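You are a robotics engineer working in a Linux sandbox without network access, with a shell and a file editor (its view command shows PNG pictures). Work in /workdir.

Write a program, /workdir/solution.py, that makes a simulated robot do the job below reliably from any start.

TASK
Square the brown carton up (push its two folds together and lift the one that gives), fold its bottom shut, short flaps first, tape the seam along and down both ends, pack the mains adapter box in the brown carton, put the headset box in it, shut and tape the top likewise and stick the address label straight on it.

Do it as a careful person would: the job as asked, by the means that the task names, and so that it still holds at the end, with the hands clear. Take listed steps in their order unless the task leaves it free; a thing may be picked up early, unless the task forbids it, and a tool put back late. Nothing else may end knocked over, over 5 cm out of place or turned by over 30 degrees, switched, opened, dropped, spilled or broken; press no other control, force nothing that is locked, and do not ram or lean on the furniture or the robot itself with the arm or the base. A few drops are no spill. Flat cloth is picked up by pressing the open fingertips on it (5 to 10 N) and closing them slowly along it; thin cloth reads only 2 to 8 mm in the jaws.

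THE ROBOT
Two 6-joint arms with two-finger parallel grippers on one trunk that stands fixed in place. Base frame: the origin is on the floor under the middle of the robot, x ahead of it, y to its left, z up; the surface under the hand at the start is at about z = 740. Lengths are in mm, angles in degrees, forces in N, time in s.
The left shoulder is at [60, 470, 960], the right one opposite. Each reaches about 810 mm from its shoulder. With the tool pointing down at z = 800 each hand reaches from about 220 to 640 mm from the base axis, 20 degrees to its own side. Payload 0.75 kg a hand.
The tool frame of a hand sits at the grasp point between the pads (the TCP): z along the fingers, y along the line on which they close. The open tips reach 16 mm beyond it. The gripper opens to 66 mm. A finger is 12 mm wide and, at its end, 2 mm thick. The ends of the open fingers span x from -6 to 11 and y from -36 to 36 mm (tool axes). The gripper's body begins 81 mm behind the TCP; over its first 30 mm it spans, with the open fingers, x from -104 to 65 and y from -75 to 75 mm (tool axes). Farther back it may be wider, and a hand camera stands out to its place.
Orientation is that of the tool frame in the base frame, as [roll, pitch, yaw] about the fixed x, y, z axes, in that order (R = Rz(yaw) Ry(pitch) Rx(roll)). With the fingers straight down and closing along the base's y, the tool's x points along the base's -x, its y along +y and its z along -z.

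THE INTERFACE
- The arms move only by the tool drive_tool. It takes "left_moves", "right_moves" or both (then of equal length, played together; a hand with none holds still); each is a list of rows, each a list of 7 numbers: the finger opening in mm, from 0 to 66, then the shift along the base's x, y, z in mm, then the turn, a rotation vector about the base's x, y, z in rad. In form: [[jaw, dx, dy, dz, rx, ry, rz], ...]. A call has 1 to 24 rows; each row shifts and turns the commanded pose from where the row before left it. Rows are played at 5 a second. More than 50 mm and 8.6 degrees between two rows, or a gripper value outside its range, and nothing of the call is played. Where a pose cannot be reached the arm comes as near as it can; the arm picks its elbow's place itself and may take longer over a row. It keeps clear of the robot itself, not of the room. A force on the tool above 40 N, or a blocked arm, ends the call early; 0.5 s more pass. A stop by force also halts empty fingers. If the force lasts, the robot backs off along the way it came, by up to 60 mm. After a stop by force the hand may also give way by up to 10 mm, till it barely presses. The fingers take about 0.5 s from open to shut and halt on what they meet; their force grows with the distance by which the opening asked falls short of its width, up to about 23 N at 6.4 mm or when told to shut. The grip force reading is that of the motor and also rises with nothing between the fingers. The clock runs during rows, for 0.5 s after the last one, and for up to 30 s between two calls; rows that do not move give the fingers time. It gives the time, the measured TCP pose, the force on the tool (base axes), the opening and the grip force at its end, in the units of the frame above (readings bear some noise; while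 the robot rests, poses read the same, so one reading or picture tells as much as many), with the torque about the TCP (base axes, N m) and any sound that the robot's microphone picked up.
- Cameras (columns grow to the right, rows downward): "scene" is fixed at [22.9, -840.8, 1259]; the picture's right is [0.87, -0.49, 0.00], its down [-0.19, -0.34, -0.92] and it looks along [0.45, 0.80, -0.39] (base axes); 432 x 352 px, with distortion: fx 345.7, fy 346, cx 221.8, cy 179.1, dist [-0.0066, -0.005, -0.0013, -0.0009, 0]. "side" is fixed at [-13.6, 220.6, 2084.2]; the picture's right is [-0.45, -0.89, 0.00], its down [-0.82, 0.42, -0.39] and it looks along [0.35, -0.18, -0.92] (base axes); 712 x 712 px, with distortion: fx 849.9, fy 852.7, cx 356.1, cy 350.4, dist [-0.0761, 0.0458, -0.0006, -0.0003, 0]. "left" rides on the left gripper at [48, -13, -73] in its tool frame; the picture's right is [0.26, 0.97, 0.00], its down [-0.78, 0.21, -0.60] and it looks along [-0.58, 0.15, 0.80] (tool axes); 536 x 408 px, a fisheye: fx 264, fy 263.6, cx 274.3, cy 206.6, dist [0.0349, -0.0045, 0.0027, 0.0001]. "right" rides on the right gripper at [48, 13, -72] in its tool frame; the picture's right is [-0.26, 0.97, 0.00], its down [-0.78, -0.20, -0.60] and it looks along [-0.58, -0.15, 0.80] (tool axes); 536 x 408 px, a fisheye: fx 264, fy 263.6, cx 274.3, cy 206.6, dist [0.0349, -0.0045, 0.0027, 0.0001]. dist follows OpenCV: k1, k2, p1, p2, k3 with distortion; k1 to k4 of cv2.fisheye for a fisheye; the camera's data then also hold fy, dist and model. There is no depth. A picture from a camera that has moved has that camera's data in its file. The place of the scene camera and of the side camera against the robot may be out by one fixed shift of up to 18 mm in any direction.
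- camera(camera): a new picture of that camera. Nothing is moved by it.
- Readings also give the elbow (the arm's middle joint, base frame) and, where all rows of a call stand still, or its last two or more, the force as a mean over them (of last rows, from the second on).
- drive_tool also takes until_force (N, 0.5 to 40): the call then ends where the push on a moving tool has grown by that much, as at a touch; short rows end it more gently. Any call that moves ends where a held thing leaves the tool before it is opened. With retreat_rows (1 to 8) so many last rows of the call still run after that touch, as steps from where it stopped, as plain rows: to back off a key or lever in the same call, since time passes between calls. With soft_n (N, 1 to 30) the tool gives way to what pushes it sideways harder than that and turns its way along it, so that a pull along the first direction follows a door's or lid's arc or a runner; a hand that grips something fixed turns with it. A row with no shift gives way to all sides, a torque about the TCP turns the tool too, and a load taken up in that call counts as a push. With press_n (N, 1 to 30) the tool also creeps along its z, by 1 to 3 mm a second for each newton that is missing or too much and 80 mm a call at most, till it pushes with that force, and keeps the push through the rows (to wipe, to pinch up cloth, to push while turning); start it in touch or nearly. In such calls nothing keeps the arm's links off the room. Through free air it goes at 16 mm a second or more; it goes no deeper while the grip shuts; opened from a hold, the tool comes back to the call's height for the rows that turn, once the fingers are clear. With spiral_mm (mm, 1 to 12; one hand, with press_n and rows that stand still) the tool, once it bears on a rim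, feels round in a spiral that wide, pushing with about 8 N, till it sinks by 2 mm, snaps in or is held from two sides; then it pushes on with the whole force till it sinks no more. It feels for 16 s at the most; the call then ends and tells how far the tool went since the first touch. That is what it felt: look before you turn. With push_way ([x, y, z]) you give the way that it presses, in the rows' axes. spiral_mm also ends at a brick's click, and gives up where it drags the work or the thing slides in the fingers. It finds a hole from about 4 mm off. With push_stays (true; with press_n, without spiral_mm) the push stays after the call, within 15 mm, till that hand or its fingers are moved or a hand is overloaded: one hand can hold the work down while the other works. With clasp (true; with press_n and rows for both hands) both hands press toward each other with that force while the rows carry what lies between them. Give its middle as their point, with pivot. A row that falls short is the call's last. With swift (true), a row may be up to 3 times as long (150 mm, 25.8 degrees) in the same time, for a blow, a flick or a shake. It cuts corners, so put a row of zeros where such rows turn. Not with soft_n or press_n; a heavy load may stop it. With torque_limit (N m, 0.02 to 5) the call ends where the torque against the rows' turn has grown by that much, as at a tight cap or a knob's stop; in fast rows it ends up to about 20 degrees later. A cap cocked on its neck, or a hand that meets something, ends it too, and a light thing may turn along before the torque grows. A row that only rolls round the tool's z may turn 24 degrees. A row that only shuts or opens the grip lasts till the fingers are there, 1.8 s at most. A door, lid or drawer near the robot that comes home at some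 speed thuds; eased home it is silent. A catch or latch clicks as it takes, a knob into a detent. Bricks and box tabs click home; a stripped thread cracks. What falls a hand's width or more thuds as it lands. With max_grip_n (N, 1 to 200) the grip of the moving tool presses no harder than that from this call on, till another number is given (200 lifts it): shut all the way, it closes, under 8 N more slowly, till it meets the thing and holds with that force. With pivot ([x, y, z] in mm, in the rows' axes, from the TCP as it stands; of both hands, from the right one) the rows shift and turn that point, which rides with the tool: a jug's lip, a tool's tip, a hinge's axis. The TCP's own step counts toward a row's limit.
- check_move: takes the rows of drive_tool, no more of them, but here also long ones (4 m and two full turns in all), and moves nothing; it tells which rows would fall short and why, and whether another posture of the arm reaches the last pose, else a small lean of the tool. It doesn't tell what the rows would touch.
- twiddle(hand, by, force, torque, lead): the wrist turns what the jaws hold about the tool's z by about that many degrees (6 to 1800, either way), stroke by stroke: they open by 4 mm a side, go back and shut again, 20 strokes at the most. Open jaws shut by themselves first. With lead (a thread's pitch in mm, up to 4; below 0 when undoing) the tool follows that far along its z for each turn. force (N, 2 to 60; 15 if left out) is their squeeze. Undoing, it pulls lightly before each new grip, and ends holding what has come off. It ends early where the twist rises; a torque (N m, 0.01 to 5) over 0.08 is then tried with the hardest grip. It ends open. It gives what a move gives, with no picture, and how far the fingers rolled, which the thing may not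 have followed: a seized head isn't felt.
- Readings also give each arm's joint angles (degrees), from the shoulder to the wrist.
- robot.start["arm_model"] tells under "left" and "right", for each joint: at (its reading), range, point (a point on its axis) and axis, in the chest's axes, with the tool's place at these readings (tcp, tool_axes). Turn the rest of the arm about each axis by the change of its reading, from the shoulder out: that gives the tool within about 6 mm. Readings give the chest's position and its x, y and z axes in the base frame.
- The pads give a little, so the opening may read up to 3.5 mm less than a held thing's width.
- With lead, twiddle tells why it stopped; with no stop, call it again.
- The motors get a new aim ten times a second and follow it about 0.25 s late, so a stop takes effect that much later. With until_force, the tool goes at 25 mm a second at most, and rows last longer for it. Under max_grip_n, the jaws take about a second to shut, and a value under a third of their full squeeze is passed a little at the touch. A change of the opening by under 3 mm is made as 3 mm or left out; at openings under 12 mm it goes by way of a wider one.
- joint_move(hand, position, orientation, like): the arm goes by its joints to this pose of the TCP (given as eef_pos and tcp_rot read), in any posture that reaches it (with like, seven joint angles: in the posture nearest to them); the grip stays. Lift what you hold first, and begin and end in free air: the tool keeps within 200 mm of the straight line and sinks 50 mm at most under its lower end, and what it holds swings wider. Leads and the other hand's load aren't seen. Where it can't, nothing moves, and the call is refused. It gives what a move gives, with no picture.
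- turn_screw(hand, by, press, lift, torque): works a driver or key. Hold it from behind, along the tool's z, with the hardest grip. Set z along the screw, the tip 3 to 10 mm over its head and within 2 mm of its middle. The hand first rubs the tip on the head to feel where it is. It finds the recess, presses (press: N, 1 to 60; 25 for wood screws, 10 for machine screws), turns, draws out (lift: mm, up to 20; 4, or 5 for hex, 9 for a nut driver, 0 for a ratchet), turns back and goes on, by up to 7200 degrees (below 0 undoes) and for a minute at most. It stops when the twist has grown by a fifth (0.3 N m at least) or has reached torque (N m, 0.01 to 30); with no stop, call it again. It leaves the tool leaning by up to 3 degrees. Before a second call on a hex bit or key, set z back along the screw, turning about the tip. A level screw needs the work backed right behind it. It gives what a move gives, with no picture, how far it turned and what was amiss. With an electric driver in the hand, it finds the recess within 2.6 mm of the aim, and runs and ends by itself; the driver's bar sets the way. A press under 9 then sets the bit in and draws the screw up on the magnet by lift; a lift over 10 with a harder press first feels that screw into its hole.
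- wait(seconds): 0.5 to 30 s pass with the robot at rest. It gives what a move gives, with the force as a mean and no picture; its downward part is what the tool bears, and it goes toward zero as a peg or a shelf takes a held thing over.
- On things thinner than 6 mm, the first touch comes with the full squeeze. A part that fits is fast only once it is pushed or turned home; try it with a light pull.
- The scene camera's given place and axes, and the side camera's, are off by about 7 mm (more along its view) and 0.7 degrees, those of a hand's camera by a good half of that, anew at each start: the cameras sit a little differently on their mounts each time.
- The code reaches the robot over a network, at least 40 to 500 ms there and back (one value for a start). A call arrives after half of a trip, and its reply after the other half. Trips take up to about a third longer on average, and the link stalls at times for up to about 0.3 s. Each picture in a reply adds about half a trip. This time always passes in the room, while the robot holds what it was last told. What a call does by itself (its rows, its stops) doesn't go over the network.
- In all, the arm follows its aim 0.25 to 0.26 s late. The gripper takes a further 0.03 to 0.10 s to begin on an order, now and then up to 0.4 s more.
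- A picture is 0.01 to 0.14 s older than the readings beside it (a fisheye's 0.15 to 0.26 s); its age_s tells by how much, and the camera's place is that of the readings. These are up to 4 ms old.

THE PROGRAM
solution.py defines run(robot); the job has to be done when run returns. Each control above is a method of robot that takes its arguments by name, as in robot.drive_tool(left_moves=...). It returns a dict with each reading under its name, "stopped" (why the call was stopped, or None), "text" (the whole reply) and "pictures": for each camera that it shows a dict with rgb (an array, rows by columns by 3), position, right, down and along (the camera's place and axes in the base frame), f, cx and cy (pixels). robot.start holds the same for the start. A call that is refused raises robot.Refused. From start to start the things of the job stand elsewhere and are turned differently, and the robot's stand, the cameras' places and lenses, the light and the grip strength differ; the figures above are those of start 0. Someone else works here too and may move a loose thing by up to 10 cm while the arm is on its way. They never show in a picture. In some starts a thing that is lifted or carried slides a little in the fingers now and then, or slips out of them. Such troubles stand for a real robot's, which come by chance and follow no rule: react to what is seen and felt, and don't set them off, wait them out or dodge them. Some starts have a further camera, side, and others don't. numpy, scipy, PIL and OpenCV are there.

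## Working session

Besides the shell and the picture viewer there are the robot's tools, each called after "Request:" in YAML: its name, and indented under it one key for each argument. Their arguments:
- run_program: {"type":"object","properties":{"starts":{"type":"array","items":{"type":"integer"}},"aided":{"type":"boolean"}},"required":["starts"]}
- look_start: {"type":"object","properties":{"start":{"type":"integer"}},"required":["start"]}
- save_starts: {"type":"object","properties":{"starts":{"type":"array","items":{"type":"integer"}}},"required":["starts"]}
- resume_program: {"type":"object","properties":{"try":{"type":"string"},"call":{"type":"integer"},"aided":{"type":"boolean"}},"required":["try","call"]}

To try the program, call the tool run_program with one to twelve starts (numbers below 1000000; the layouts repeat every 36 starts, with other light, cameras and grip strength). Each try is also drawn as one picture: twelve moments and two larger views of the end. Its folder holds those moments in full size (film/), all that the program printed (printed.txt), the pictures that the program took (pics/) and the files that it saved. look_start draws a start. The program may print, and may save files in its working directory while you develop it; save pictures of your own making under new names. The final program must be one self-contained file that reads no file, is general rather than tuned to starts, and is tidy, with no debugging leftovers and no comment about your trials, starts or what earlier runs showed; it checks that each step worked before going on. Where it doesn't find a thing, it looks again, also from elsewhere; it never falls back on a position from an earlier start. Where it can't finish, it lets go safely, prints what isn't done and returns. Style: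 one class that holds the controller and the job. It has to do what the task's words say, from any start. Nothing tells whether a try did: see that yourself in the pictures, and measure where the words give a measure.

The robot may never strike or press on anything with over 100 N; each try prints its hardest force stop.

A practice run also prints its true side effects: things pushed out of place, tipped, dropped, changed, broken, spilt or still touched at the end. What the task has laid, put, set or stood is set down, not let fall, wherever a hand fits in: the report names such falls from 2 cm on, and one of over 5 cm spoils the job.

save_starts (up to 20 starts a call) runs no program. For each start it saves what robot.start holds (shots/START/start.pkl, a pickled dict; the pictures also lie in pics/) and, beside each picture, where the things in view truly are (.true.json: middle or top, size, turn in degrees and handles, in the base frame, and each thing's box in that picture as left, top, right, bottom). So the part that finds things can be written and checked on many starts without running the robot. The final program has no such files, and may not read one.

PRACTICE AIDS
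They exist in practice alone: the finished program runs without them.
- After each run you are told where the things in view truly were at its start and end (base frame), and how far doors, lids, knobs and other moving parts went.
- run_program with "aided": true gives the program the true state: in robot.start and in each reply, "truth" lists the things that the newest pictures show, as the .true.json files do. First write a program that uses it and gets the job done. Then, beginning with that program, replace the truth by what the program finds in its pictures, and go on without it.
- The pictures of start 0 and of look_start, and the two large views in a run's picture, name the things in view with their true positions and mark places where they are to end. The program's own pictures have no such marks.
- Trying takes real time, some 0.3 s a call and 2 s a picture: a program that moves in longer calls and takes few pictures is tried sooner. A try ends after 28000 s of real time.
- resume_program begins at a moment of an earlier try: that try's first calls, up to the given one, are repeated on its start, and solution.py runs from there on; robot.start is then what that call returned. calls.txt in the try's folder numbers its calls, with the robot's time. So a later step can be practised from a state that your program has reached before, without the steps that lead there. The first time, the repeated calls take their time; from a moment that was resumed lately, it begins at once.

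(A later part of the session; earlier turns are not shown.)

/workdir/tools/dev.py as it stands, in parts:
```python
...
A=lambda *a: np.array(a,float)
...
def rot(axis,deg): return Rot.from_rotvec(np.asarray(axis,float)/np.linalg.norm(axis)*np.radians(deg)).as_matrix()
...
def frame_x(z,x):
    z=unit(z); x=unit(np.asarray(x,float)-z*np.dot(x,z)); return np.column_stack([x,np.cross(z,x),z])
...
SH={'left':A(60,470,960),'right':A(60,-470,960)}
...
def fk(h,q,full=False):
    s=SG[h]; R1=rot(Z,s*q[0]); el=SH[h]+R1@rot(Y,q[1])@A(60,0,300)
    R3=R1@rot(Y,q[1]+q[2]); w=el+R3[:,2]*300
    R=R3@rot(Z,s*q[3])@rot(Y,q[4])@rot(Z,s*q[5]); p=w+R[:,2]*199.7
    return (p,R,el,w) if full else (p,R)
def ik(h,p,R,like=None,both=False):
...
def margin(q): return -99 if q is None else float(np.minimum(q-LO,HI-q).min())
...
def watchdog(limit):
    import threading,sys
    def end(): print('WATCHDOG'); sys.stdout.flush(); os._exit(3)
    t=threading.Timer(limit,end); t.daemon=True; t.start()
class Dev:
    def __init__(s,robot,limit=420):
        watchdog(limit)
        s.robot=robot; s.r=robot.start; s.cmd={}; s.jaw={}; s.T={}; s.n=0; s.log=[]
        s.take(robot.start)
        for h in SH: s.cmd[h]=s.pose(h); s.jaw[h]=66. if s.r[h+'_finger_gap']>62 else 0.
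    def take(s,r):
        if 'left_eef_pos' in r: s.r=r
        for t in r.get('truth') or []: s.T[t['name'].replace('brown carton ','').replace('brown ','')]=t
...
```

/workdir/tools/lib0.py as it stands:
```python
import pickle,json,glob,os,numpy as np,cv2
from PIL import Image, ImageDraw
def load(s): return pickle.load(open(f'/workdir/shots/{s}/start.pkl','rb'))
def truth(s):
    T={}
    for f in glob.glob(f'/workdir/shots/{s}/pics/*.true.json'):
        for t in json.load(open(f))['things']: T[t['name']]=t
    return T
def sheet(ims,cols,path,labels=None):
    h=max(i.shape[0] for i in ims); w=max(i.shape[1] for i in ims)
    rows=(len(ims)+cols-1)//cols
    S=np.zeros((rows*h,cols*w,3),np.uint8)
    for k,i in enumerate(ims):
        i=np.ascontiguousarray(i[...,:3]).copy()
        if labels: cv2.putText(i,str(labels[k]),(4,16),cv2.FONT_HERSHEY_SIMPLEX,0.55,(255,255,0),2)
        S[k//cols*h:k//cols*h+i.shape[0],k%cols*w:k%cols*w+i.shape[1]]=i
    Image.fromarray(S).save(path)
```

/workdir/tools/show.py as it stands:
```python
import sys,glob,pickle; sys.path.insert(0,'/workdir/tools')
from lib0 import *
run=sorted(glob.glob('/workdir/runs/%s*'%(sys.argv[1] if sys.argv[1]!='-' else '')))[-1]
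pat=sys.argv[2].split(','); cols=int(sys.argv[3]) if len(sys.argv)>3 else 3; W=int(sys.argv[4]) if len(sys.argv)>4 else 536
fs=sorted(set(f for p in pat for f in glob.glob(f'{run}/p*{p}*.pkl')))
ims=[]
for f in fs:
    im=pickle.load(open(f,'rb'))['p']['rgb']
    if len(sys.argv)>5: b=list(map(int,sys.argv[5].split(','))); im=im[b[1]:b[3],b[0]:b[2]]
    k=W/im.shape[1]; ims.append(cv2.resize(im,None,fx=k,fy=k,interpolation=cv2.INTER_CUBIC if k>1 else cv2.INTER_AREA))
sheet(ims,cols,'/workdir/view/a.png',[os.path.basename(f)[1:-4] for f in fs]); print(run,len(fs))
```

```bash
cd /workdir
python3 - <<'E'
s=open('/workdir/tools/dev.py').read()
a=s.index('class Dev:')
s=s[:a]+'''OFF17={'left':A(.95,-.03,.32,-.84,-2.1,2.24),'right':A(.49,-.11,.22,-4.19,1.65,-.78)}
def slerp(Ra,Rb,t): return Rot.from_rotvec(Rot.from_matrix(Rb@Ra.T).as_rotvec()*t).as_matrix()@Ra
class Dev:
    def __init__(s,robot,off=None,limit=420):
        watchdog(limit)
        s.robot=robot; s.r=robot.start; s.cq={}; s.jaw={}; s.T={}; s.n=0; s.off=off or {h:np.zeros(6) for h in SH}
        s.take(robot.start)
        for h in SH: s.sync(h); s.jaw[h]=66. if s.r[h+'_finger_gap']>62 else 0.
    def take(s,r):
        if 'left_eef_pos' in r: s.r=r
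        for t in r.get('truth') or []: s.T[t['name'].replace('brown carton ','').replace('brown ','')]=t
    def sync(s,h): s.cq[h]=s.q(h)
    def q(s,h): return np.delete(A(*s.r[h+'_joint angles']),2)+s.off[h]
    def pose(s,h): return fk(h,s.q(h))
    def cmd(s,h): return fk(h,s.cq[h])
    def force(s,h): return A(*s.r[h+'_ft_force'])
    def pic(s,*cams,tag=''):
        out=[]
        for c in cams:
            r=s.robot.camera(camera=c); s.take(r); p=r['pictures'][c]; out.append(p)
            s.n+=1; pickle.dump(dict(p=p,r={k:v for k,v in s.r.items() if k not in('pictures','truth')},T=dict(s.T),cam=c),open(f'p{s.n:03d}_{tag}_{c}.pkl','wb'))
        return out
    def go(s,left=None,right=None,step=30,turn=6,**kw):
        """left/right: list of waypoints (p,R,jaw); None parts keep the last. Equal count if both."""
        W={h:w for h,w in (('left',left),('right',right)) if w is not None}
        W={h:(w if isinstance(w,list) else [w]) for h,w in W.items()}
        rows={h:[] for h in W}; cur={h:s.cmd(h) for h in W}; Q={h:[s.cq[h]] for h in W}
        for i in range(len(next(iter(W.values())))):
            D={}
            for h in W:
                w=tuple(W[h][i])+(None,)*3; p=cur[h][0] if w[0] is None else np.asarray(w[0],float); R=cur[h][1] if w[1] is None else w[1]
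                if w[2] is not None: s.jaw[h]=float(w[2])
                D[h]=(cur[h],(p,R)); cur[h]=(p,R)
            n=max(1,*[int(np.ceil(max(np.linalg.norm(b[0]-a[0])/step,np.degrees(Rot.from_matrix(b[1]@a[1].T).magnitude())/turn)-1e-6)) for a,b in D.values()])
            for h,(a,b) in D.items():
                for t in np.arange(1,n+1)/n:
                    q=ik(h,a[0]+(b[0]-a[0])*t,slerp(a[1],b[1],t),Q[h][-1])
                    if q is None or margin(q-s.off[h])<0 or np.abs(q-Q[h][-1]).max()>60: raise RuntimeError(f'{h} unreachable wp{i} t{t:.2f} {b[0]} q={q} from {Q[h][-1]}')
                    p0,R0=fk(h,Q[h][-1]-s.off[h]); p1,R1=fk(h,q-s.off[h]); Q[h].append(q)
                    rows[h].append([s.jaw[h],*map(float,p1-p0),*map(float,Rot.from_matrix(R1@R0.T).as_rotvec())])
        N=len(next(iter(rows.values())))
        for i in range(0,N,24):
            r=s.robot.drive_tool(**{h+'_moves':rows[h][i:i+24] for h in W},**kw); s.take(r)
            extra={k:v for k,v in r.items() if k not in s.robot.start and k!='truth' and 'joints allow' not in k and 'mean force' not in k}
            if r['stopped'] or extra: print('  !',r['stopped'],extra)
            if r['stopped'] or any('out of reach' in k for k in extra):
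                for h in W: s.sync(h)
                return r['stopped'] or 'short'
        for h in W: s.cq[h]=Q[h][-1]
    def one(s,h,*w,**kw): return s.go(**{h:list(w[0]) if isinstance(w[0],list) else w},**kw)
    def by(s,h,d,jaw=None,**kw): return s.go(**{h:(s.cmd(h)[0]+np.asarray(d,float),None,jaw)},**kw)
    def trim(s,h,p=None,n=1):
        p=s.cmd(h)[0] if p is None else p
        for _ in range(n): s.by(h,p-s.pose(h)[0])
    def grip(s,h,jaw,**kw): return s.go(**{h:[(None,None,jaw)]*3},**kw)
    def wait(s,t): s.take(s.robot.wait(seconds=t))
    def jm(s,h,p,R,like=None):
        q=ik(h,p,R,s.cq[h] if like is None else like); p,R=fk(h,q-s.off[h])
        r=s.robot.joint_move(hand=h,position=[float(v) for v in p],orientation=[float(v) for v in Rot.from_matrix(R).as_euler('xyz',degrees=True)],like=[float(v) for v in np.insert(q-s.off[h],2,0)]); s.take(r); s.cq[h]=q
        if r['stopped']: print('  !',r['stopped'])
    def say(s,tag,hands=('left','right')):
        o=f"{tag} t={s.r['time_s']:.0f}"
        for h in hands:
            p,R=s.pose(h); o+=f" |{h[0]} {p.round().astype(int)} e{(p-s.cmd(h)[0]).round().astype(int)} F{s.force(h).round().astype(int)} g{s.r[h+'_finger_gap']:.0f}"
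        print(o)
    def angles(s):
        g=lambda n:'%4s'%(int(s.T[n]['now']) if n in s.T else '?'); c=s.T['carton']
        return f"c{A(*c['centre']).astype(int)} yaw{c['yaw']:.0f} tilt{c['tilt']} walls"+''.join(g(n+' wall') for n in('left','back','right'))+' botFBLR'+''.join(g(n+' bottom flap') for n in('front','back','left','right'))+' top'+''.join(g(n+' top flap') for n in('front','back','left','right'))
'''
open('/workdir/tools/dev.py','w').write(s)
E
cat > solution.py <<'E'
import sys; sys.path.insert(0,'/workdir/tools')
from dev import *
def tip(p,R,jaw=None): return (p-R[:,2]*16,R,jaw)
def run(robot):
    d=Dev(robot,OFF17)
    t=np.radians(45); RL=frame_x(A(0,-np.sin(t),-np.cos(t)),-Z); RR=frame_x(A(0,np.sin(t),-np.cos(t)),-Z)
    d.go(left=tip(A(366,135,800),RL,66),right=tip(A(366,-285,800),RR,66)); d.say('above')
    d.go(left=tip(A(366,135,765),RL,66),right=tip(A(366,-285,765),RR,66)); d.say('low')
    for h in SH:
        d.by(h,[0,0,-40],until_force=4,step=4); d.say('touch',[h])
    d.pic('scene','side',tag='a')
    d.by('left',[0,-22,1],step=5); d.say('l'); print(d.angles())
    d.by('right',[0,32,1],step=5); d.say('r'); print(d.angles())
    p0=d.cmd('right')[0]
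    for a in (10,20,35,50,65,80,90):
        b=np.radians(a); d.one('right',p0+A(0,150*(1-np.cos(b)),150*np.sin(b)),step=8); d.say(a); print(d.angles())
        if a in(20,50,90): d.pic('scene',tag=str(a))
    d.by('right',[0,-60,30],step=10); print(d.angles()); d.wait(3); print(d.angles()); d.wait(10); print(d.angles()); d.pic('scene',tag='end')
E
```

```text
(no output)
```

Request:
run_program:
  starts: [17]
  aided: true

```text
start 17: the program ran to its end; ended at 45 s after 22 calls; force stops 0; side effects: none; picture: runs/006_start17/film.png
truly, at the start (base frame, mm): brown carton middle [366.0, 0.0, 742.0], turned -90.0 degrees; mains adapter box middle [370.0, 208.0, 758.0], turned -178.0 degrees; brown carton inside top [321.0, 0.0, 818.0], turned -90.0 degrees; headset box middle [370.0, 327.0, 756.0], turned 116.0 degrees; address label middle [481.0, 255.0, 815.0], turned -90.0 degrees; brown carton front bottom flap middle [277.0, 0.0, 742.0], turned to 0.0 degrees (shut 90.0, open 0.0); brown carton left bottom flap middle [281.0, 35.0, 748.0], turned to 0.0 degrees (shut 90.0, open 0.0); brown carton left wall middle [366.0, 35.0, 748.0], turned to 2.0 degrees (shut 90.0, open 0.0); brown carton back bottom flap middle [277.0, -150.0, 751.0], turned to 0.0 degrees (shut 90.0, open 0.0); brown carton back wall middle [366.0, -150.0, 751.0], turned to 178.0 degrees (shut 90.0, open 0.0); brown carton left top flap middle [451.0, 35.0, 748.0], turned to 0.0 degrees (shut 90.0, open 0.0); brown carton front top flap middle [455.0, 0.0, 742.0], turned to 0.0 degrees (shut 90.0, open 0.0); brown carton back top flap middle [455.0, -150.0, 751.0], turned to 0.0 degrees (shut 90.0, open 0.0); label feeder middle [507.0, 255.0, 777.0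], turned -90.0 degrees; blue tape gun middle [400.0, -411.0, 769.0], turned 10.0 degrees
truly, at the end (base frame, mm): brown carton middle [366.0, 0.0, 742.0], turned -90.0 degrees; mains adapter box middle [370.0, 208.0, 758.0], turned -178.0 degrees; brown carton inside top [321.0, 0.0, 818.0], turned -90.0 degrees; headset box middle [370.0, 327.0, 756.0], turned 116.0 degrees; address label middle [481.0, 255.0, 815.0], turned -90.0 degrees; brown carton left wall middle [366.0, 35.0, 748.0], turned to 2.0 degrees (shut 90.0, open 0.0); brown carton left bottom flap middle [281.0, 35.0, 748.0], turned to 0.0 degrees (shut 90.0, open 0.0); brown carton left top flap middle [451.0, 35.0, 748.0], turned to 0.0 degrees (shut 90.0, open 0.0); brown carton front bottom flap middle [277.0, 0.0, 742.0], turned to 0.0 degrees (shut 90.0, open 0.0); brown carton front top flap middle [455.0, 0.0, 742.0], turned to 0.0 degrees (shut 90.0, open 0.0); label feeder middle [507.0, 255.0, 777.0], turned -90.0 degrees; brown carton back wall middle [366.0, -150.0, 751.0], turned to 178.0 degrees (shut 90.0, open 0.0); brown carton back bottom flap middle [277.0, -150.0, 751.0], turned to 0.0 degrees (shut 90.0, open 0.0); brown carton back top flap middle [455.0, -150.0, 751.0], turned to 0.0 degrees (shut 90.0, open 0.0); blue tape gun middle [400.0, -411.0, 769.0], turned 10.0 degrees; leaflet middle [755.0, -75.0, 873.0], turned -90.0 degrees
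truly, parts that move: brown carton front bottom flap turns from 90 (shut) to 0 (open) degrees: 0 at the start, 0 to 0 on the way, 0 at the end; brown carton left bottom flap turns from 90 (shut) to 0 (open) degrees: 0 at the start, 0 to 0 on the way, 0 at the end; brown carton left wall turns from 90 (shut) to 0 (open) degrees: 2 at the start, 2 to 2 on the way, 2 at the end; brown carton back bottom flap turns from 90 (shut) to 0 (open) degrees: 0 at the start, 0 to 0 on the way, 0 at the end; brown carton back wall turns from 90 (shut) to 0 (open) degrees: 178 at the start, 178 to 178 on the way, 178 at the end; brown carton left top flap turns from 90 (shut) to 0 (open) degrees: 0 at the start, 0 to 0 on the way, 0 at the end; brown carton front top flap turns from 90 (shut) to 0 (open) degrees: 0 at the start, 0 to 0 on the way, 0 at the end; brown carton back top flap turns from 90 (shut) to 0 (open) degrees: 0 at the start, 0 to 0 on the way, 0 at the end
d by as much as was asked; the commanded pose now lies on the row's line, as far along as the tool got"}
touch t=7 |l [364 151 776] e[0 0 0] F[0 0 0] g66
  ! stopped in row 4 (right hand): the force on the tool changed by as much as was asked; the commanded pose now lies on the row's line, as far along as the tool got {'stopped in row 4 (right hand)': "the force on the tool changed by as much as was asked; the commanded pose now lies on the row's line, as far along as the tool got"}
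touch t=8 |r [ 360 -296  777] e[0 0 0] F[ 2  1 -5] g66
l t=11 |l [365 132 778] e[0 3 1] F[-4  4  3] g66 |r [ 360 -296  777] e[0 0 0] F[ 1  0 -4] g66
c[366   0 742] yaw-90 tilt0 walls   2 178   ? botFBLR   0   0   0   ? top   0   0   0   ?
r t=14 |l [364 131 778] e[0 2 1] F[-4  4  3] g66 |r [ 357 -266  778] e[-2 -3  1] F[-2 -1 -2] g66
c[366   0 742] yaw-90 tilt0 walls   2 178   ? botFBLR   0   0   0   ? top   0   0   0   ?
10 t=15 |l [365 131 778] e[1 2 1] F[-5  3  3] g66 |r [ 358 -265  801] e[-1 -4 -3] F[-1 -1 -5] g66
c[366   0 742] yaw-90 tilt0 walls   2 178   ? botFBLR   0   0   0   ? top   0   0   0   ?
20 t=17 |l [365 131 778] e[1 2 1] F[-3  3  3] g66 |r [ 359 -258  827] e[ 0 -3 -3] F[-1  0 -5] g66
c[366   0 742] yaw-90 tilt0 walls   2 178   ? botFBLR   0   0   0   ? top   0   0   0   ?
35 t=19 |l [365 130 779] e[1 2 2] F[-3  4  2] g66 |r [ 360 -240  861] e[ 0 -3 -3] F[ 0 -1 -6] g66
c[366   0 742] yaw-90 tilt0 walls   2 178   ? botFBLR   0   0   0   ? top   0   0   0   ?
50 t=21 |l [365 131 778] e[1 2 1] F[-2  3  2] g66 |r [ 360 -214  888] e[ 0 -4 -5] F[ 0 -1 -5] g66
c[366   0 742] yaw-90 tilt0 walls   2 178   ? botFBLR   0   0   0   ? top   0   0   0   ?
65 t=24 |l [365 130 778] e[0 1 1] F[-2  1  2] g66 |r [ 361 -181  909] e[ 2 -4 -5] F[-1 -1 -5] g66
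c[366   0 742] yaw-90 tilt0 walls   2 178   ? botFBLR   0   0   0   ? top   0   0   0   ?
80 t=25 |l [365 130 778] e[1 1 1] F[-2  1  2] g66 |r [ 362 -144  927] e[ 2 -4  1] F[-6 -5  0] g66
c[366   0 742] yaw-90 tilt0 walls   2 178   ? botFBLR   0   0   0   ? top   0   0   0   ?
90 t=27 |l [365 130 778] e[1 1 1] F[-2  2  1] g66 |r [ 363 -118  928] e[ 3 -5  0] F[-6 -4  0] g66
c[366   0 742] yaw-90 tilt0 walls   2 178   ? botFBLR   0   0   0   ? top   0   0   0   ?
c[366   0 742] yaw-90 tilt0 walls   2 178   ? botFBLR   0   0   0   ? top   0   0   0   ?
c[366   0 742] yaw-90 tilt0 walls   2 178   ? botFBLR   0   0   0   ? top   0   0   0   ?
c[366   0 742] yaw-90 tilt0 walls   2 178   ? botFBLR   0   0   0   ? top   0   0   0   ?
```

```bash
cd /workdir; cat $(ls -d runs/* | tail -1)/printed.txt; python3 tools/show.py - scene 3 500
```

```text
above t=4 |l [364 152 812] e[-2  6  0] F[-4  2  4] g66 |r [ 361 -296  819] e[-5  0  8] F[-5  0  2] g66
low t=5 |l [363 151 778] e[-3  5  2] F[-4  3  4] g66 |r [ 360 -295  785] e[-6  1  8] F[-4  0  3] g66
  ! stopped in row 3 (left hand): the force on the tool changed by as much as was asked; the commanded pose now lies on the row's line, as far along as the tool got {'stopped in row 3 (left hand)': "the force on the tool changed by as much as was asked; the commanded pose now lies on the row's line, as far along as the tool got"}
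touch t=7 |l [364 151 776] e[0 0 0] F[0 0 0] g66
  ! stopped in row 4 (right hand): the force on the tool changed by as much as was asked; the commanded pose now lies on the row's line, as far along as the tool got {'stopped in row 4 (right hand)': "the force on the tool changed by as much as was asked; the commanded pose now lies on the row's line, as far along as the tool got"}
touch t=8 |r [ 360 -296  777] e[0 0 0] F[ 2  1 -5] g66
l t=11 |l [365 132 778] e[0 3 1] F[-4  4  3] g66 |r [ 360 -296  777] e[0 0 0] F[ 1  0 -4] g66
c[366   0 742] yaw-90 tilt0 walls   2 178   ? botFBLR   0   0   0   ? top   0   0   0   ?
r t=14 |l [364 131 778] e[0 2 1] F[-4  4  3] g66 |r [ 357 -266  778] e[-2 -3  1] F[-2 -1 -2] g66
c[366   0 742] yaw-90 tilt0 walls   2 178   ? botFBLR   0   0   0   ? top   0   0   0   ?
10 t=15 |l [365 131 778] e[1 2 1] F[-5  3  3] g66 |r [ 358 -265  801] e[-1 -4 -3] F[-1 -1 -5] g66
c[366   0 742] yaw-90 tilt0 walls   2 178   ? botFBLR   0   0   0   ? top   0   0   0   ?
20 t=17 |l [365 131 778] e[1 2 1] F[-3  3  3] g66 |r [ 359 -258  827] e[ 0 -3 -3] F[-1  0 -5] g66
c[366   0 742] yaw-90 tilt0 walls   2 178   ? botFBLR   0   0   0   ? top   0   0   0   ?
35 t=19 |l [365 130 779] e[1 2 2] F[-3  4  2] g66 |r [ 360 -240  861] e[ 0 -3 -3] F[ 0 -1 -6] g66
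c[366   0 742] yaw-90 tilt0 walls   2 178   ? botFBLR   0   0   0   ? top   0   0   0   ?
50 t=21 |l [365 131 778] e[1 2 1] F[-2  3  2] g66 |r [ 360 -214  888] e[ 0 -4 -5] F[ 0 -1 -5] g66
c[366   0 742] yaw-90 tilt0 walls   2 178   ? botFBLR   0   0   0   ? top   0   0   0   ?
65 t=24 |l [365 130 778] e[0 1 1] F[-2  1  2] g66 |r [ 361 -181  909] e[ 2 -4 -5] F[-1 -1 -5] g66
c[366   0 742] yaw-90 tilt0 walls   2 178   ? botFBLR   0   0   0   ? top   0   0   0   ?
80 t=25 |l [365 130 778] e[1 1 1] F[-2  1  2] g66 |r [ 362 -144  927] e[ 2 -4  1] F[-6 -5  0] g66
c[366   0 742] yaw-90 tilt0 walls   2 178   ? botFBLR   0   0   0   ? top   0   0   0   ?
90 t=27 |l [365 130 778] e[1 1 1] F[-2  2  1] g66 |r [ 363 -118  928] e[ 3 -5  0] F[-6 -4  0] g66
c[366   0 742] yaw-90 tilt0 walls   2 178   ? botFBLR   0   0   0   ? top   0   0   0   ?
c[366   0 742] yaw-90 tilt0 walls   2 178   ? botFBLR   0   0   0   ? top   0   0   0   ?
c[366   0 742] yaw-90 tilt0 walls   2 178   ? botFBLR   0   0   0   ? top   0   0   0   ?
c[366   0 742] yaw-90 tilt0 walls   2 178   ? botFBLR   0   0   0   ? top   0   0   0   ?
/workdir/runs/006_start17 5
```

View /workdir/view/a.png

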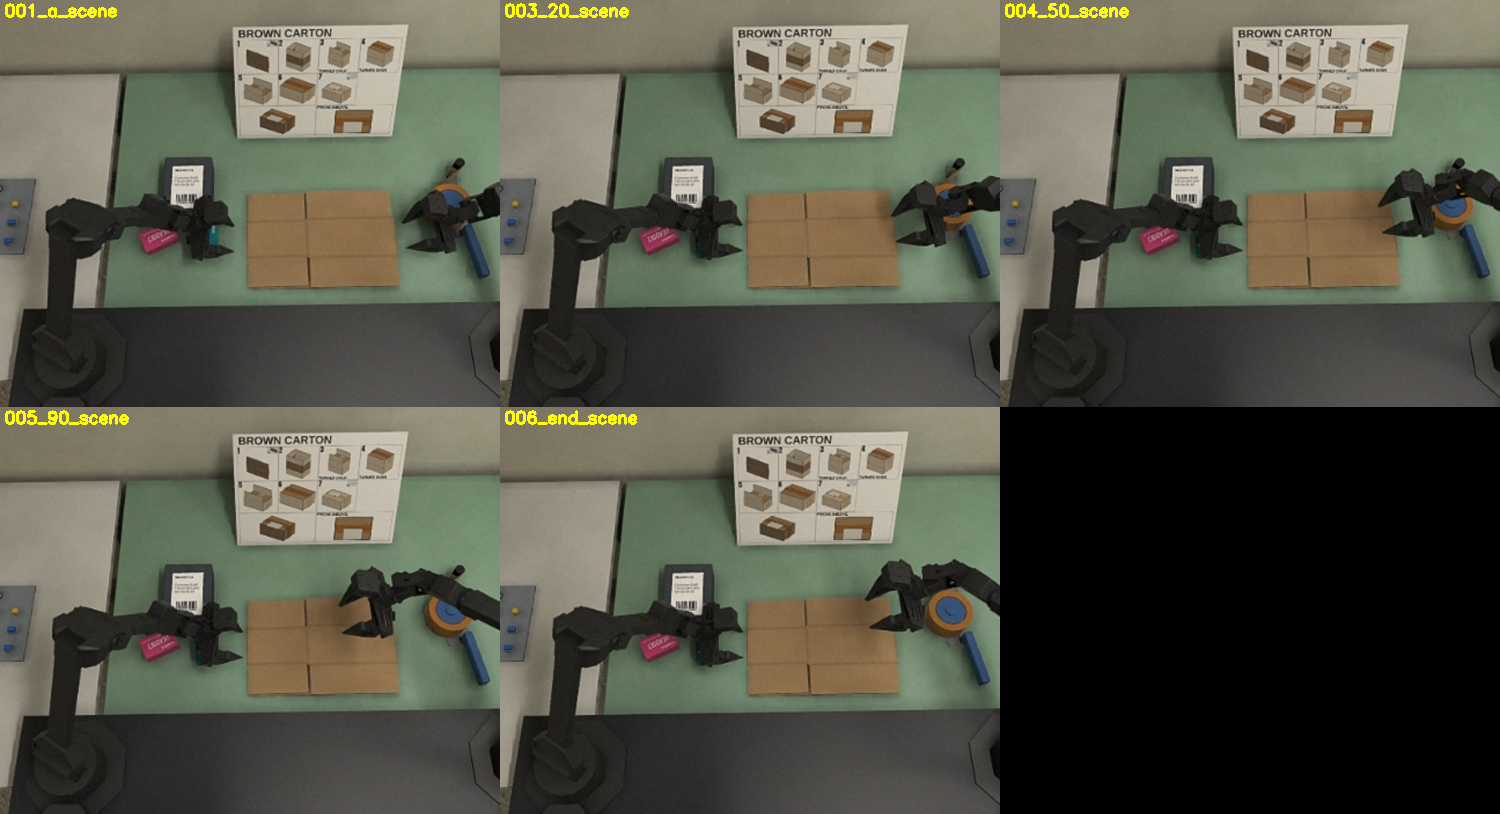

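```bash
cd /workdir
sed -i "s/if r\['stopped'\] or extra: print('  !',r\['stopped'\],extra)/if r['stopped'] or extra: print('  !',str(r['stopped'] or extra)[:170])/" tools/dev.py
cat > solution.py <<'E'
import sys; sys.path.insert(0,'/workdir/tools')
from dev import *
def tip(p,R,jaw=None): return (p-R[:,2]*16,R,jaw)
def run(robot):
    d=Dev(robot,OFF17)
    t=np.radians(25); RL=frame_x(A(0,-np.sin(t),-np.cos(t)),Y); RR=frame_x(A(0,np.sin(t),-np.cos(t)),-Y)
    d.go(left=tip(A(366,130,800),RL,66),right=tip(A(366,-280,800),RR,66))
    for z in (755,745,738,733):
        d.go(left=tip(A(366,130,z),RL,66),right=tip(A(366,-280,z),RR,66),step=8); d.say(z)
    d.by('left',[0,-16,5],step=5)
    d.by('right',[0,28,4],step=5); d.say('r'); print(d.angles())
    p0=d.cmd('right')[0]
    for a in (10,20,35,50,65,75):
        b=np.radians(a); d.one('right',p0+A(0,150*(1-np.cos(b)),150*np.sin(b)),rot(X,min(a,25))@RR,step=8); d.say(a); print(d.angles())
        if a in(20,50,75): d.pic('scene',tag=str(a))
    d.by('right',[0,-60,30],step=10); print(d.angles()); d.wait(3); print(d.angles()); d.wait(10); d.pic('scene',tag='end');print(d.angles()); 
E
```

```text
(no output)
```

Request:
run_program:
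  starts: [17]
  aided: true

```text
start 17: the program ran to its end; ended at 43 s after 20 calls; force stops 0; side effects: mo carton left is still touched; picture: runs/007_start17/film.png
truly, at the start (base frame, mm): brown carton middle [366.0, 0.0, 742.0], turned -90.0 degrees; mains adapter box middle [370.0, 208.0, 758.0], turned -178.0 degrees; brown carton inside top [321.0, 0.0, 818.0], turned -90.0 degrees; headset box middle [370.0, 327.0, 756.0], turned 116.0 degrees; address label middle [481.0, 255.0, 815.0], turned -90.0 degrees; brown carton front bottom flap middle [277.0, 0.0, 742.0], turned to 0.0 degrees (shut 90.0, open 0.0); brown carton left bottom flap middle [281.0, 35.0, 748.0], turned to 0.0 degrees (shut 90.0, open 0.0); brown carton left wall middle [366.0, 35.0, 748.0], turned to 2.0 degrees (shut 90.0, open 0.0); brown carton back bottom flap middle [277.0, -150.0, 751.0], turned to 0.0 degrees (shut 90.0, open 0.0); brown carton back wall middle [366.0, -150.0, 751.0], turned to 178.0 degrees (shut 90.0, open 0.0); brown carton left top flap middle [451.0, 35.0, 748.0], turned to 0.0 degrees (shut 90.0, open 0.0); brown carton front top flap middle [455.0, 0.0, 742.0], turned to 0.0 degrees (shut 90.0, open 0.0); brown carton back top flap middle [455.0, -150.0, 751.0], turned to 0.0 degrees (shut 90.0, open 0.0); label feeder middle [507.0, 255.0, 777.0], turned -90.0 degrees; blue tape gun middle [400.0, -411.0, 769.0], turned 10.0 degrees
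truly, at the end (base frame, mm): brown carton middle [366.0, 7.0, 742.0], turned -89.0 degrees; mains adapter box middle [370.0, 208.0, 758.0], turned -178.0 degrees; brown carton inside top [321.0, 6.0, 818.0], turned -89.0 degrees; headset box middle [370.0, 327.0, 756.0], turned 116.0 degrees; address label middle [481.0, 255.0, 815.0], turned -90.0 degrees; brown carton left wall middle [365.0, 42.0, 748.0], turned to 2.0 degrees (shut 90.0, open 0.0); brown carton left top flap middle [450.0, 43.0, 748.0], turned to 0.0 degrees (shut 90.0, open 0.0); brown carton left bottom flap middle [280.0, 41.0, 748.0], turned to 0.0 degrees (shut 90.0, open 0.0); brown carton front top flap middle [455.0, 8.0, 742.0], turned to 0.0 degrees (shut 90.0, open 0.0); brown carton front bottom flap middle [277.0, 5.0, 742.0], turned to 0.0 degrees (shut 90.0, open 0.0); brown carton back wall middle [368.0, -143.0, 751.0], turned to 178.0 degrees (shut 90.0, open 0.0); label feeder middle [507.0, 255.0, 777.0], turned -90.0 degrees; brown carton back bottom flap middle [279.0, -144.0, 751.0], turned to 0.0 degrees (shut 90.0, open 0.0); brown carton back top flap middle [457.0, -142.0, 751.0], turned to 0.0 degrees (shut 90.0, open 0.0); blue tape gun middle [400.0, -411.0, 769.0], turned 10.0 degrees; leaflet middle [755.0, -75.0, 873.0], turned -90.0 degrees
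truly, parts that move: brown carton front bottom flap turns from 90 (shut) to 0 (open) degrees: 0 at the start, 0 to 0 on the way, 0 at the end; brown carton left bottom flap turns from 90 (shut) to 0 (open) degrees: 0 at the start, 0 to 0 on the way, 0 at the end; brown carton left wall turns from 90 (shut) to 0 (open) degrees: 2 at the start, 2 to 2 on the way, 2 at the end; brown carton back bottom flap turns from 90 (shut) to 0 (open) degrees: 0 at the start, 0 to 0 on the way, 0 at the end; brown carton back wall turns from 90 (shut) to 0 (open) degrees: 178 at the start, 178 to 178 on the way, 178 at the end; brown carton left top flap turns from 90 (shut) to 0 (open) degrees: 0 at the start, 0 to 0 on the way, 0 at the end; brown carton front top flap turns from 90 (shut) to 0 (open) degrees: 0 at the start, 0 to 0 on the way, 0 at the end; brown carton back top flap turns from 90 (shut) to 0 (open) degrees: 0 at the start, 0 to 0 on the way, 0 at the end
755 t=6 |l [364 141 771] e[-2  5  2] F[-3  3  4] g66 |r [ 367 -286  781] e[ 1  0 11] F[2 1 2] g66
745 t=7 |l [364 142 761] e[-2  5  2] F[-2  2  3] g66 |r [ 366 -286  770] e[ 0  1 11] F[1 0 2] g66
738 t=8 |l [365 141 759] e[-1  5  6] F[-6  6 13] g65 |r [ 365 -286  763] e[-1  1 11] F[1 1 2] g66
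733 t=9 |l [366 141 758] e[ 0  4 11] F[-9 12 23] g65 |r [ 365 -286  760] e[-1  1 13] F[-3 -2 10] g65
r t=13 |l [373 134 758] e[ 7 13  6] F[-7 12 13] g66 |r [ 370 -273  761] e[  4 -14   9] F[ -5 -12  12] g66
c[367   2 742] yaw-90 tilt0 walls   2 178   ? botFBLR   0   0   0   ? top   0   0   0   ?
10 t=15 |l [368 125 758] e[2 4 6] F[-4  5  9] g66 |r [ 363 -258  780] e[-3 -1  3] F[ 6  2 -3] g66
c[366   7 742] yaw-89 tilt0 walls   2 178   ? botFBLR   0   0   0   ? top   0   0   0   ?
20 t=16 |l [368 125 758] e[2 4 6] F[-3  6  9] g66 |r [ 364 -250  805] e[-2  0  2] F[ 6  2 -5] g66
c[366   7 742] yaw-89 tilt0 walls   2 178   ? botFBLR   0   0   0   ? top   0   0   0   ?
35 t=19 |l [367 125 758] e[1 4 6] F[-4  5 10] g66 |r [ 363 -234  839] e[-3 -3  1] F[ 3  1 -4] g66
c[366   7 742] yaw-89 tilt0 walls   2 178   ? botFBLR   0   0   0   ? top   0   0   0   ?
50 t=21 |l [368 125 759] e[2 4 6] F[-4  6 10] g66 |r [ 361 -209  864] e[-5 -4 -2] F[-1 -1 -6] g66
c[366   7 742] yaw-89 tilt0 walls   2 178   ? botFBLR   0   0   0   ? top   0   0   0   ?
65 t=23 |l [368 125 758] e[2 4 6] F[-4  6 10] g66 |r [ 361 -176  884] e[-5 -4 -4] F[ 0 -1 -5] g66
c[366   7 742] yaw-89 tilt0 walls   2 178   ? botFBLR   0   0   0   ? top   0   0   0   ?
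75 t=25 |l [368 125 758] e[2 4 6] F[-4  5 10] g66 |r [ 362 -152  894] e[-4 -5 -3] F[-2 -2 -4] g66
c[366   7 742] yaw-89 tilt0 walls   2 178   ? botFBLR   0   0   0   ? top   0   0   0   ?
c[366   7 742] yaw-89 tilt0 walls   2 178   ? botFBLR   0   0   0   ? top   0   0   0   ?
c[366   7 742] yaw-89 tilt0 walls   2 178   ? botFBLR   0   0   0   ? top   0   0   0   ?
c[366   7 742] yaw-89 tilt0 walls   2 178   ? botFBLR   0   0   0   ? top   0   0   0   ?
```

```bash
cd /workdir; python3 tools/show.py - scene 4 400 100,60,432,300
```

```text
/workdir/runs/007_start17 4
```

View /workdir/view/a.png

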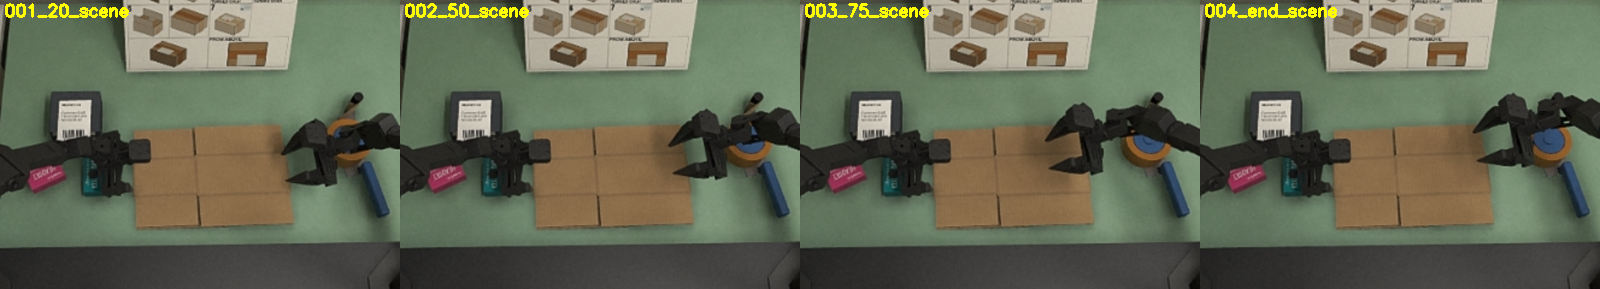

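```bash
cd /workdir; cat > solution.py <<'E'
import sys; sys.path.insert(0,'/workdir/tools')
from dev import *
def tip(p,R,jaw=None): return (p-R[:,2]*16,R,jaw)
def run(robot):
    d=Dev(robot,OFF17)
    t=np.radians(25); RL=frame_x(A(0,-np.sin(t),-np.cos(t)),Y); RR=frame_x(A(0,np.sin(t),-np.cos(t)),-Y)
    d.go(left=tip(A(366,125,800),RL,66),right=tip(A(366,-275,800),RR,66))
    d.go(left=tip(A(366,125,745),RL,66),right=tip(A(366,-275,739),RR,66),step=8); d.say('down')
    d.go(left=tip(A(366,105,745),RL,66),right=tip(A(366,-248,741),RR,66),step=4); d.say('squeeze'); print(d.angles())
    p0=d.cmd('right')[0]
    for a in (5,12,20,35,50,65,75):
        b=np.radians(a); d.one('right',p0+A(0,150*(1-np.cos(b)),150*np.sin(b)),rot(X,min(a,25))@RR,step=8); d.say(a); print(d.angles()[:50])
        if a in(20,50,75): d.pic('scene',tag=str(a))
    d.by('right',[0,-60,30],step=10); print(d.angles()); d.wait(3); print(d.angles()); d.wait(10); d.pic('scene',tag='end');print(d.angles()); 
E
```

```text
(no output)
```

Request:
run_program:
  starts: [17]
  aided: true

```text
start 17: the program ran to its end; ended at 40 s after 17 calls; force stops 0; side effects: mo carton right is still touched; mo carton left is still touched; picture: runs/008_start17/film.png
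truly, at the start (base frame, mm): brown carton middle [366.0, 0.0, 742.0], turned -90.0 degrees; mains adapter box middle [370.0, 208.0, 758.0], turned -178.0 degrees; brown carton inside top [321.0, 0.0, 818.0], turned -90.0 degrees; headset box middle [370.0, 327.0, 756.0], turned 116.0 degrees; address label middle [481.0, 255.0, 815.0], turned -90.0 degrees; brown carton front bottom flap middle [277.0, 0.0, 742.0], turned to 0.0 degrees (shut 90.0, open 0.0); brown carton left bottom flap middle [281.0, 35.0, 748.0], turned to 0.0 degrees (shut 90.0, open 0.0); brown carton left wall middle [366.0, 35.0, 748.0], turned to 2.0 degrees (shut 90.0, open 0.0); brown carton back bottom flap middle [277.0, -150.0, 751.0], turned to 0.0 degrees (shut 90.0, open 0.0); brown carton back wall middle [366.0, -150.0, 751.0], turned to 178.0 degrees (shut 90.0, open 0.0); brown carton left top flap middle [451.0, 35.0, 748.0], turned to 0.0 degrees (shut 90.0, open 0.0); brown carton front top flap middle [455.0, 0.0, 742.0], turned to 0.0 degrees (shut 90.0, open 0.0); brown carton back top flap middle [455.0, -150.0, 751.0], turned to 0.0 degrees (shut 90.0, open 0.0); label feeder middle [507.0, 255.0, 777.0], turned -90.0 degrees; blue tape gun middle [400.0, -411.0, 769.0], turned 10.0 degrees
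truly, at the end (base frame, mm): brown carton middle [370.0, 0.0, 767.0], turned -90.0 degrees; mains adapter box middle [370.0, 208.0, 758.0], turned -178.0 degrees; brown carton inside top [325.0, 18.0, 842.0], turned -90.0 degrees; headset box middle [370.0, 327.0, 756.0], turned 116.0 degrees; address label middle [481.0, 255.0, 815.0], turned -90.0 degrees; brown carton left wall middle [369.0, 72.0, 810.0], turned to 47.2 degrees (shut 90.0, open 0.0); brown carton right wall middle [370.0, -145.0, 858.0], turned to 47.2 degrees (shut 90.0, open 0.0); brown carton left bottom flap middle [284.0, 72.0, 810.0], turned to 0.0 degrees (shut 90.0, open 0.0); brown carton left top flap middle [454.0, 73.0, 810.0], turned to 0.0 degrees (shut 90.0, open 0.0); brown carton right bottom flap middle [285.0, -145.0, 858.0], turned to -0.0 degrees (shut 90.0, open 0.0); brown carton right top flap middle [455.0, -145.0, 858.0], turned to -0.0 degrees (shut 90.0, open 0.0); brown carton back wall middle [370.0, -73.0, 901.0], turned to 132.8 degrees (shut 90.0, open 0.0); brown carton front bottom flap middle [281.0, 0.0, 767.0], turned to 0.5 degrees (shut 90.0, open 0.0); brown carton front top flap middle [458.0, 0.0, 767.0], turned to 0.0 degrees (shut 90.0, open 0.0); brown carton back bottom flap middle [281.0, -73.0, 901.0], turned to 0.0 degrees (shut 90.0, open 0.0); brown carton back top flap middle [459.0, -73.0, 901.0], turned to 0.0 degrees (shut 90.0, open 0.0)
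truly, parts that move: brown carton front bottom flap turns from 90 (shut) to 0 (open) degrees: 0 at the start, 0 to 0.5 on the way, 0.5 at the end; brown carton left bottom flap turns from 90 (shut) to 0 (open) degrees: 0 at the start, 0 to 0 on the way, 0 at the end; brown carton left wall turns from 90 (shut) to 0 (open) degrees: 2 at the start, 2 to 74.1 on the way, 47.2 at the end; brown carton back bottom flap turns from 90 (shut) to 0 (open) degrees: 0 at the start, 0 to 0 on the way, 0 at the end; brown carton back wall turns from 90 (shut) to 0 (open) degrees: 178 at the start, 106 to 178 on the way, 132.8 at the end; brown carton left top flap turns from 90 (shut) to 0 (open) degrees: 0 at the start, 0 to 0 on the way, 0 at the end; brown carton front top flap turns from 90 (shut) to 0 (open) degrees: 0 at the start, 0 to 0 on the way, 0 at the end; brown carton back top flap turns from 90 (shut) to 0 (open) degrees: 0 at the start, 0 to 0 on the way, 0 at the end
down t=6 |l [365 137 762] e[-1  5  3] F[-2  2  4] g66 |r [ 364 -282  763] e[-2 -1  9] F[-1  0  2] g66
squeeze t=9 |l [366 124 760] e[ 0 12  0] F[-7 12  7] g66 |r [ 365 -267  762] e[ -1 -13   6] F[-4 -9  6] g66
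c[366   7 742] yaw-90 tilt0 walls   2 178   ? botFBLR   0   0   0   ? top   0   0   0   ?
5 t=10 |l [366 124 760] e[ 0 12  0] F[-7 12  7] g66 |r [ 369 -268  767] e[  3 -14  -1] F[ 6 -8 -5] g66
c[366   7 744] yaw-90 tilt1 walls   2 178   ? botF
12 t=12 |l [367 125 759] e[ 1 13  0] F[-7 12  8] g66 |r [ 369 -268  785] e[  3 -17  -2] F[  6 -10  -4] g66
c[367   8 749] yaw-90 tilt4 walls   2 178   ? botF
20 t=13 |l [368 127 759] e[ 2 15  0] F[-6 14  9] g66 |r [ 372 -266  805] e[  6 -20  -1] F[  4 -13  -2] g66
c[369  10 756] yaw-90 tilt7 walls   2 178   ? botF
35 t=16 |l [372 131 760] e[ 6 20  0] F[-4 15 10] g66 |r [ 375 -256  838] e[  9 -28  -3] F[  2 -21   0] g66
c[373  16 766] yaw-90 tilt13 walls   2 178   ? bot
50 t=18 |l [373 131 760] e[ 7 19  0] F[-3 13  7] g66 |r [ 369 -213  870] e[  3 -12   0] F[-1 -6  0] g66
c[371  10 742] yaw-91 tilt0 walls  52 127   ? botF
65 t=20 |l [369 127 759] e[ 3 15  0] F[-3  9  5] g66 |r [ 369 -176  893] e[ 3 -8  2] F[-1 -5  0] g66
c[370   5 742] yaw-90 tilt0 walls  71 108   ? botF
75 t=22 |l [372 128 759] e[ 6 17 -1] F[-3 13  5] g66 |r [ 376 -167  897] e[ 10 -24  -3] F[ -6 -17   0] g66
c[374   6 742] yaw-90 tilt0 walls  74 106   ? botF
c[369   2 766] yaw-90 tilt13 walls  47 132   ? botFBLR   0   0   0   0 top   0   0   0   0
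c[369   1 767] yaw-90 tilt13 walls  47 132   ? botFBLR   0   0   0   0 top   0   0   0   0
c[370   0 767] yaw-90 tilt13 walls  47 132   ? botFBLR   0   0   0   0 top   0   0   0   0
```

```bash
cd /workdir; python3 tools/show.py - scene 4 400 100,60,432,300
```

```text
/workdir/runs/008_start17 4
```

View /workdir/view/a.png

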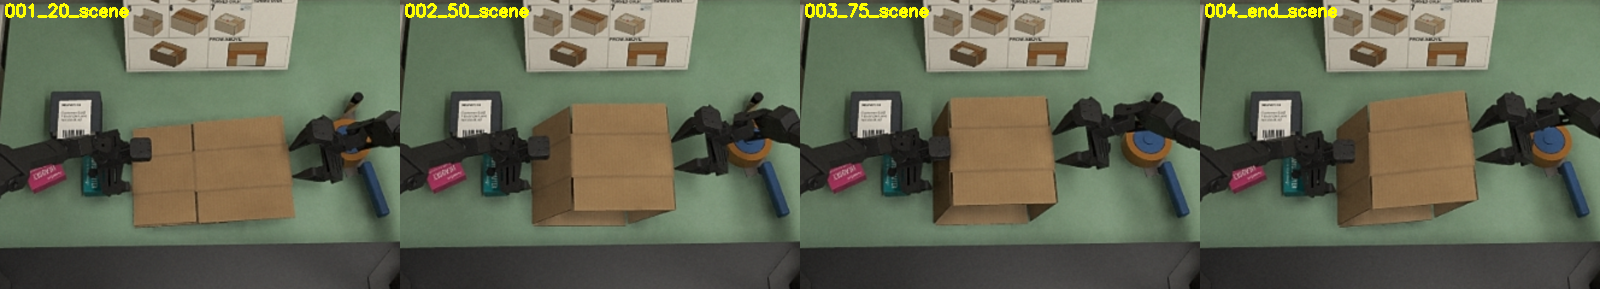

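```bash
cd /workdir
cat > solution.py <<'E'
import sys; sys.path.insert(0,'/workdir/tools')
from dev import *
def tip(p,R,jaw=None): return (p-R[:,2]*16,R,jaw)
def run(robot):
    d=Dev(robot,OFF17)
    t=np.radians(25); RL=frame_x(A(0,-np.sin(t),-np.cos(t)),Y); RR=frame_x(A(0,np.sin(t),-np.cos(t)),-Y)
    d.go(left=tip(A(366,125,800),RL,66),right=tip(A(366,-275,800),RR,66))
    d.go(left=tip(A(366,125,745),RL,66),right=tip(A(366,-275,739),RR,66),step=8)
    d.go(left=tip(A(366,105,745),RL,66),right=tip(A(366,-243,741),RR,66),step=4)
    p0=d.cmd('right')[0]; l0=d.cmd('left')[0]
    def fold(a,lift=0):
        b=np.radians(a); D=A(0,-220-150*np.cos(b),150*np.sin(b))
        phi=np.degrees(np.arcsin(lift/220))
        D=rot(X,phi)@D
        return (l0+A(0,0,lift),rot(X,-min(lift,40)*.9)@RL),(p0+A(0,370,0)+A(0,0,lift)+D+A(0,-8*min(a/50,1),-4*min(a/50,1)),rot(X,min(a,35))@RR)
    def go(L,step=10):
        W=[fold(*a) for a in L]; d.go(left=[w[0] for w in W],right=[w[1] for w in W],step=step); d.say(L[-1]); print(d.angles()[:50])
    go([(10,0),(20,0),(35,0),(50,0),(60,0)])
    go([(70,25),(80,50),(90,65)]); d.pic('scene',tag='90')
    go([(80,60),(70,50),(60,30),(50,10),(40,0),(30,0)]); d.pic('scene',tag='back')
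    go([(45,0),(60,0),(70,25),(80,50),(90,65),(100,75),(110,85),(120,90)]); d.pic('scene',tag='120')
    go([(110,80),(100,65),(90,45),(80,25),(70,0)])
    d.go(left=(d.cmd('left')[0]+A(0,30,10),),right=(d.cmd('right')[0]+A(0,-90,-40),),step=8); print(d.angles()); d.wait(10); d.pic('scene',tag='end');print(d.angles()); 
E
```

```text
(no output)
```

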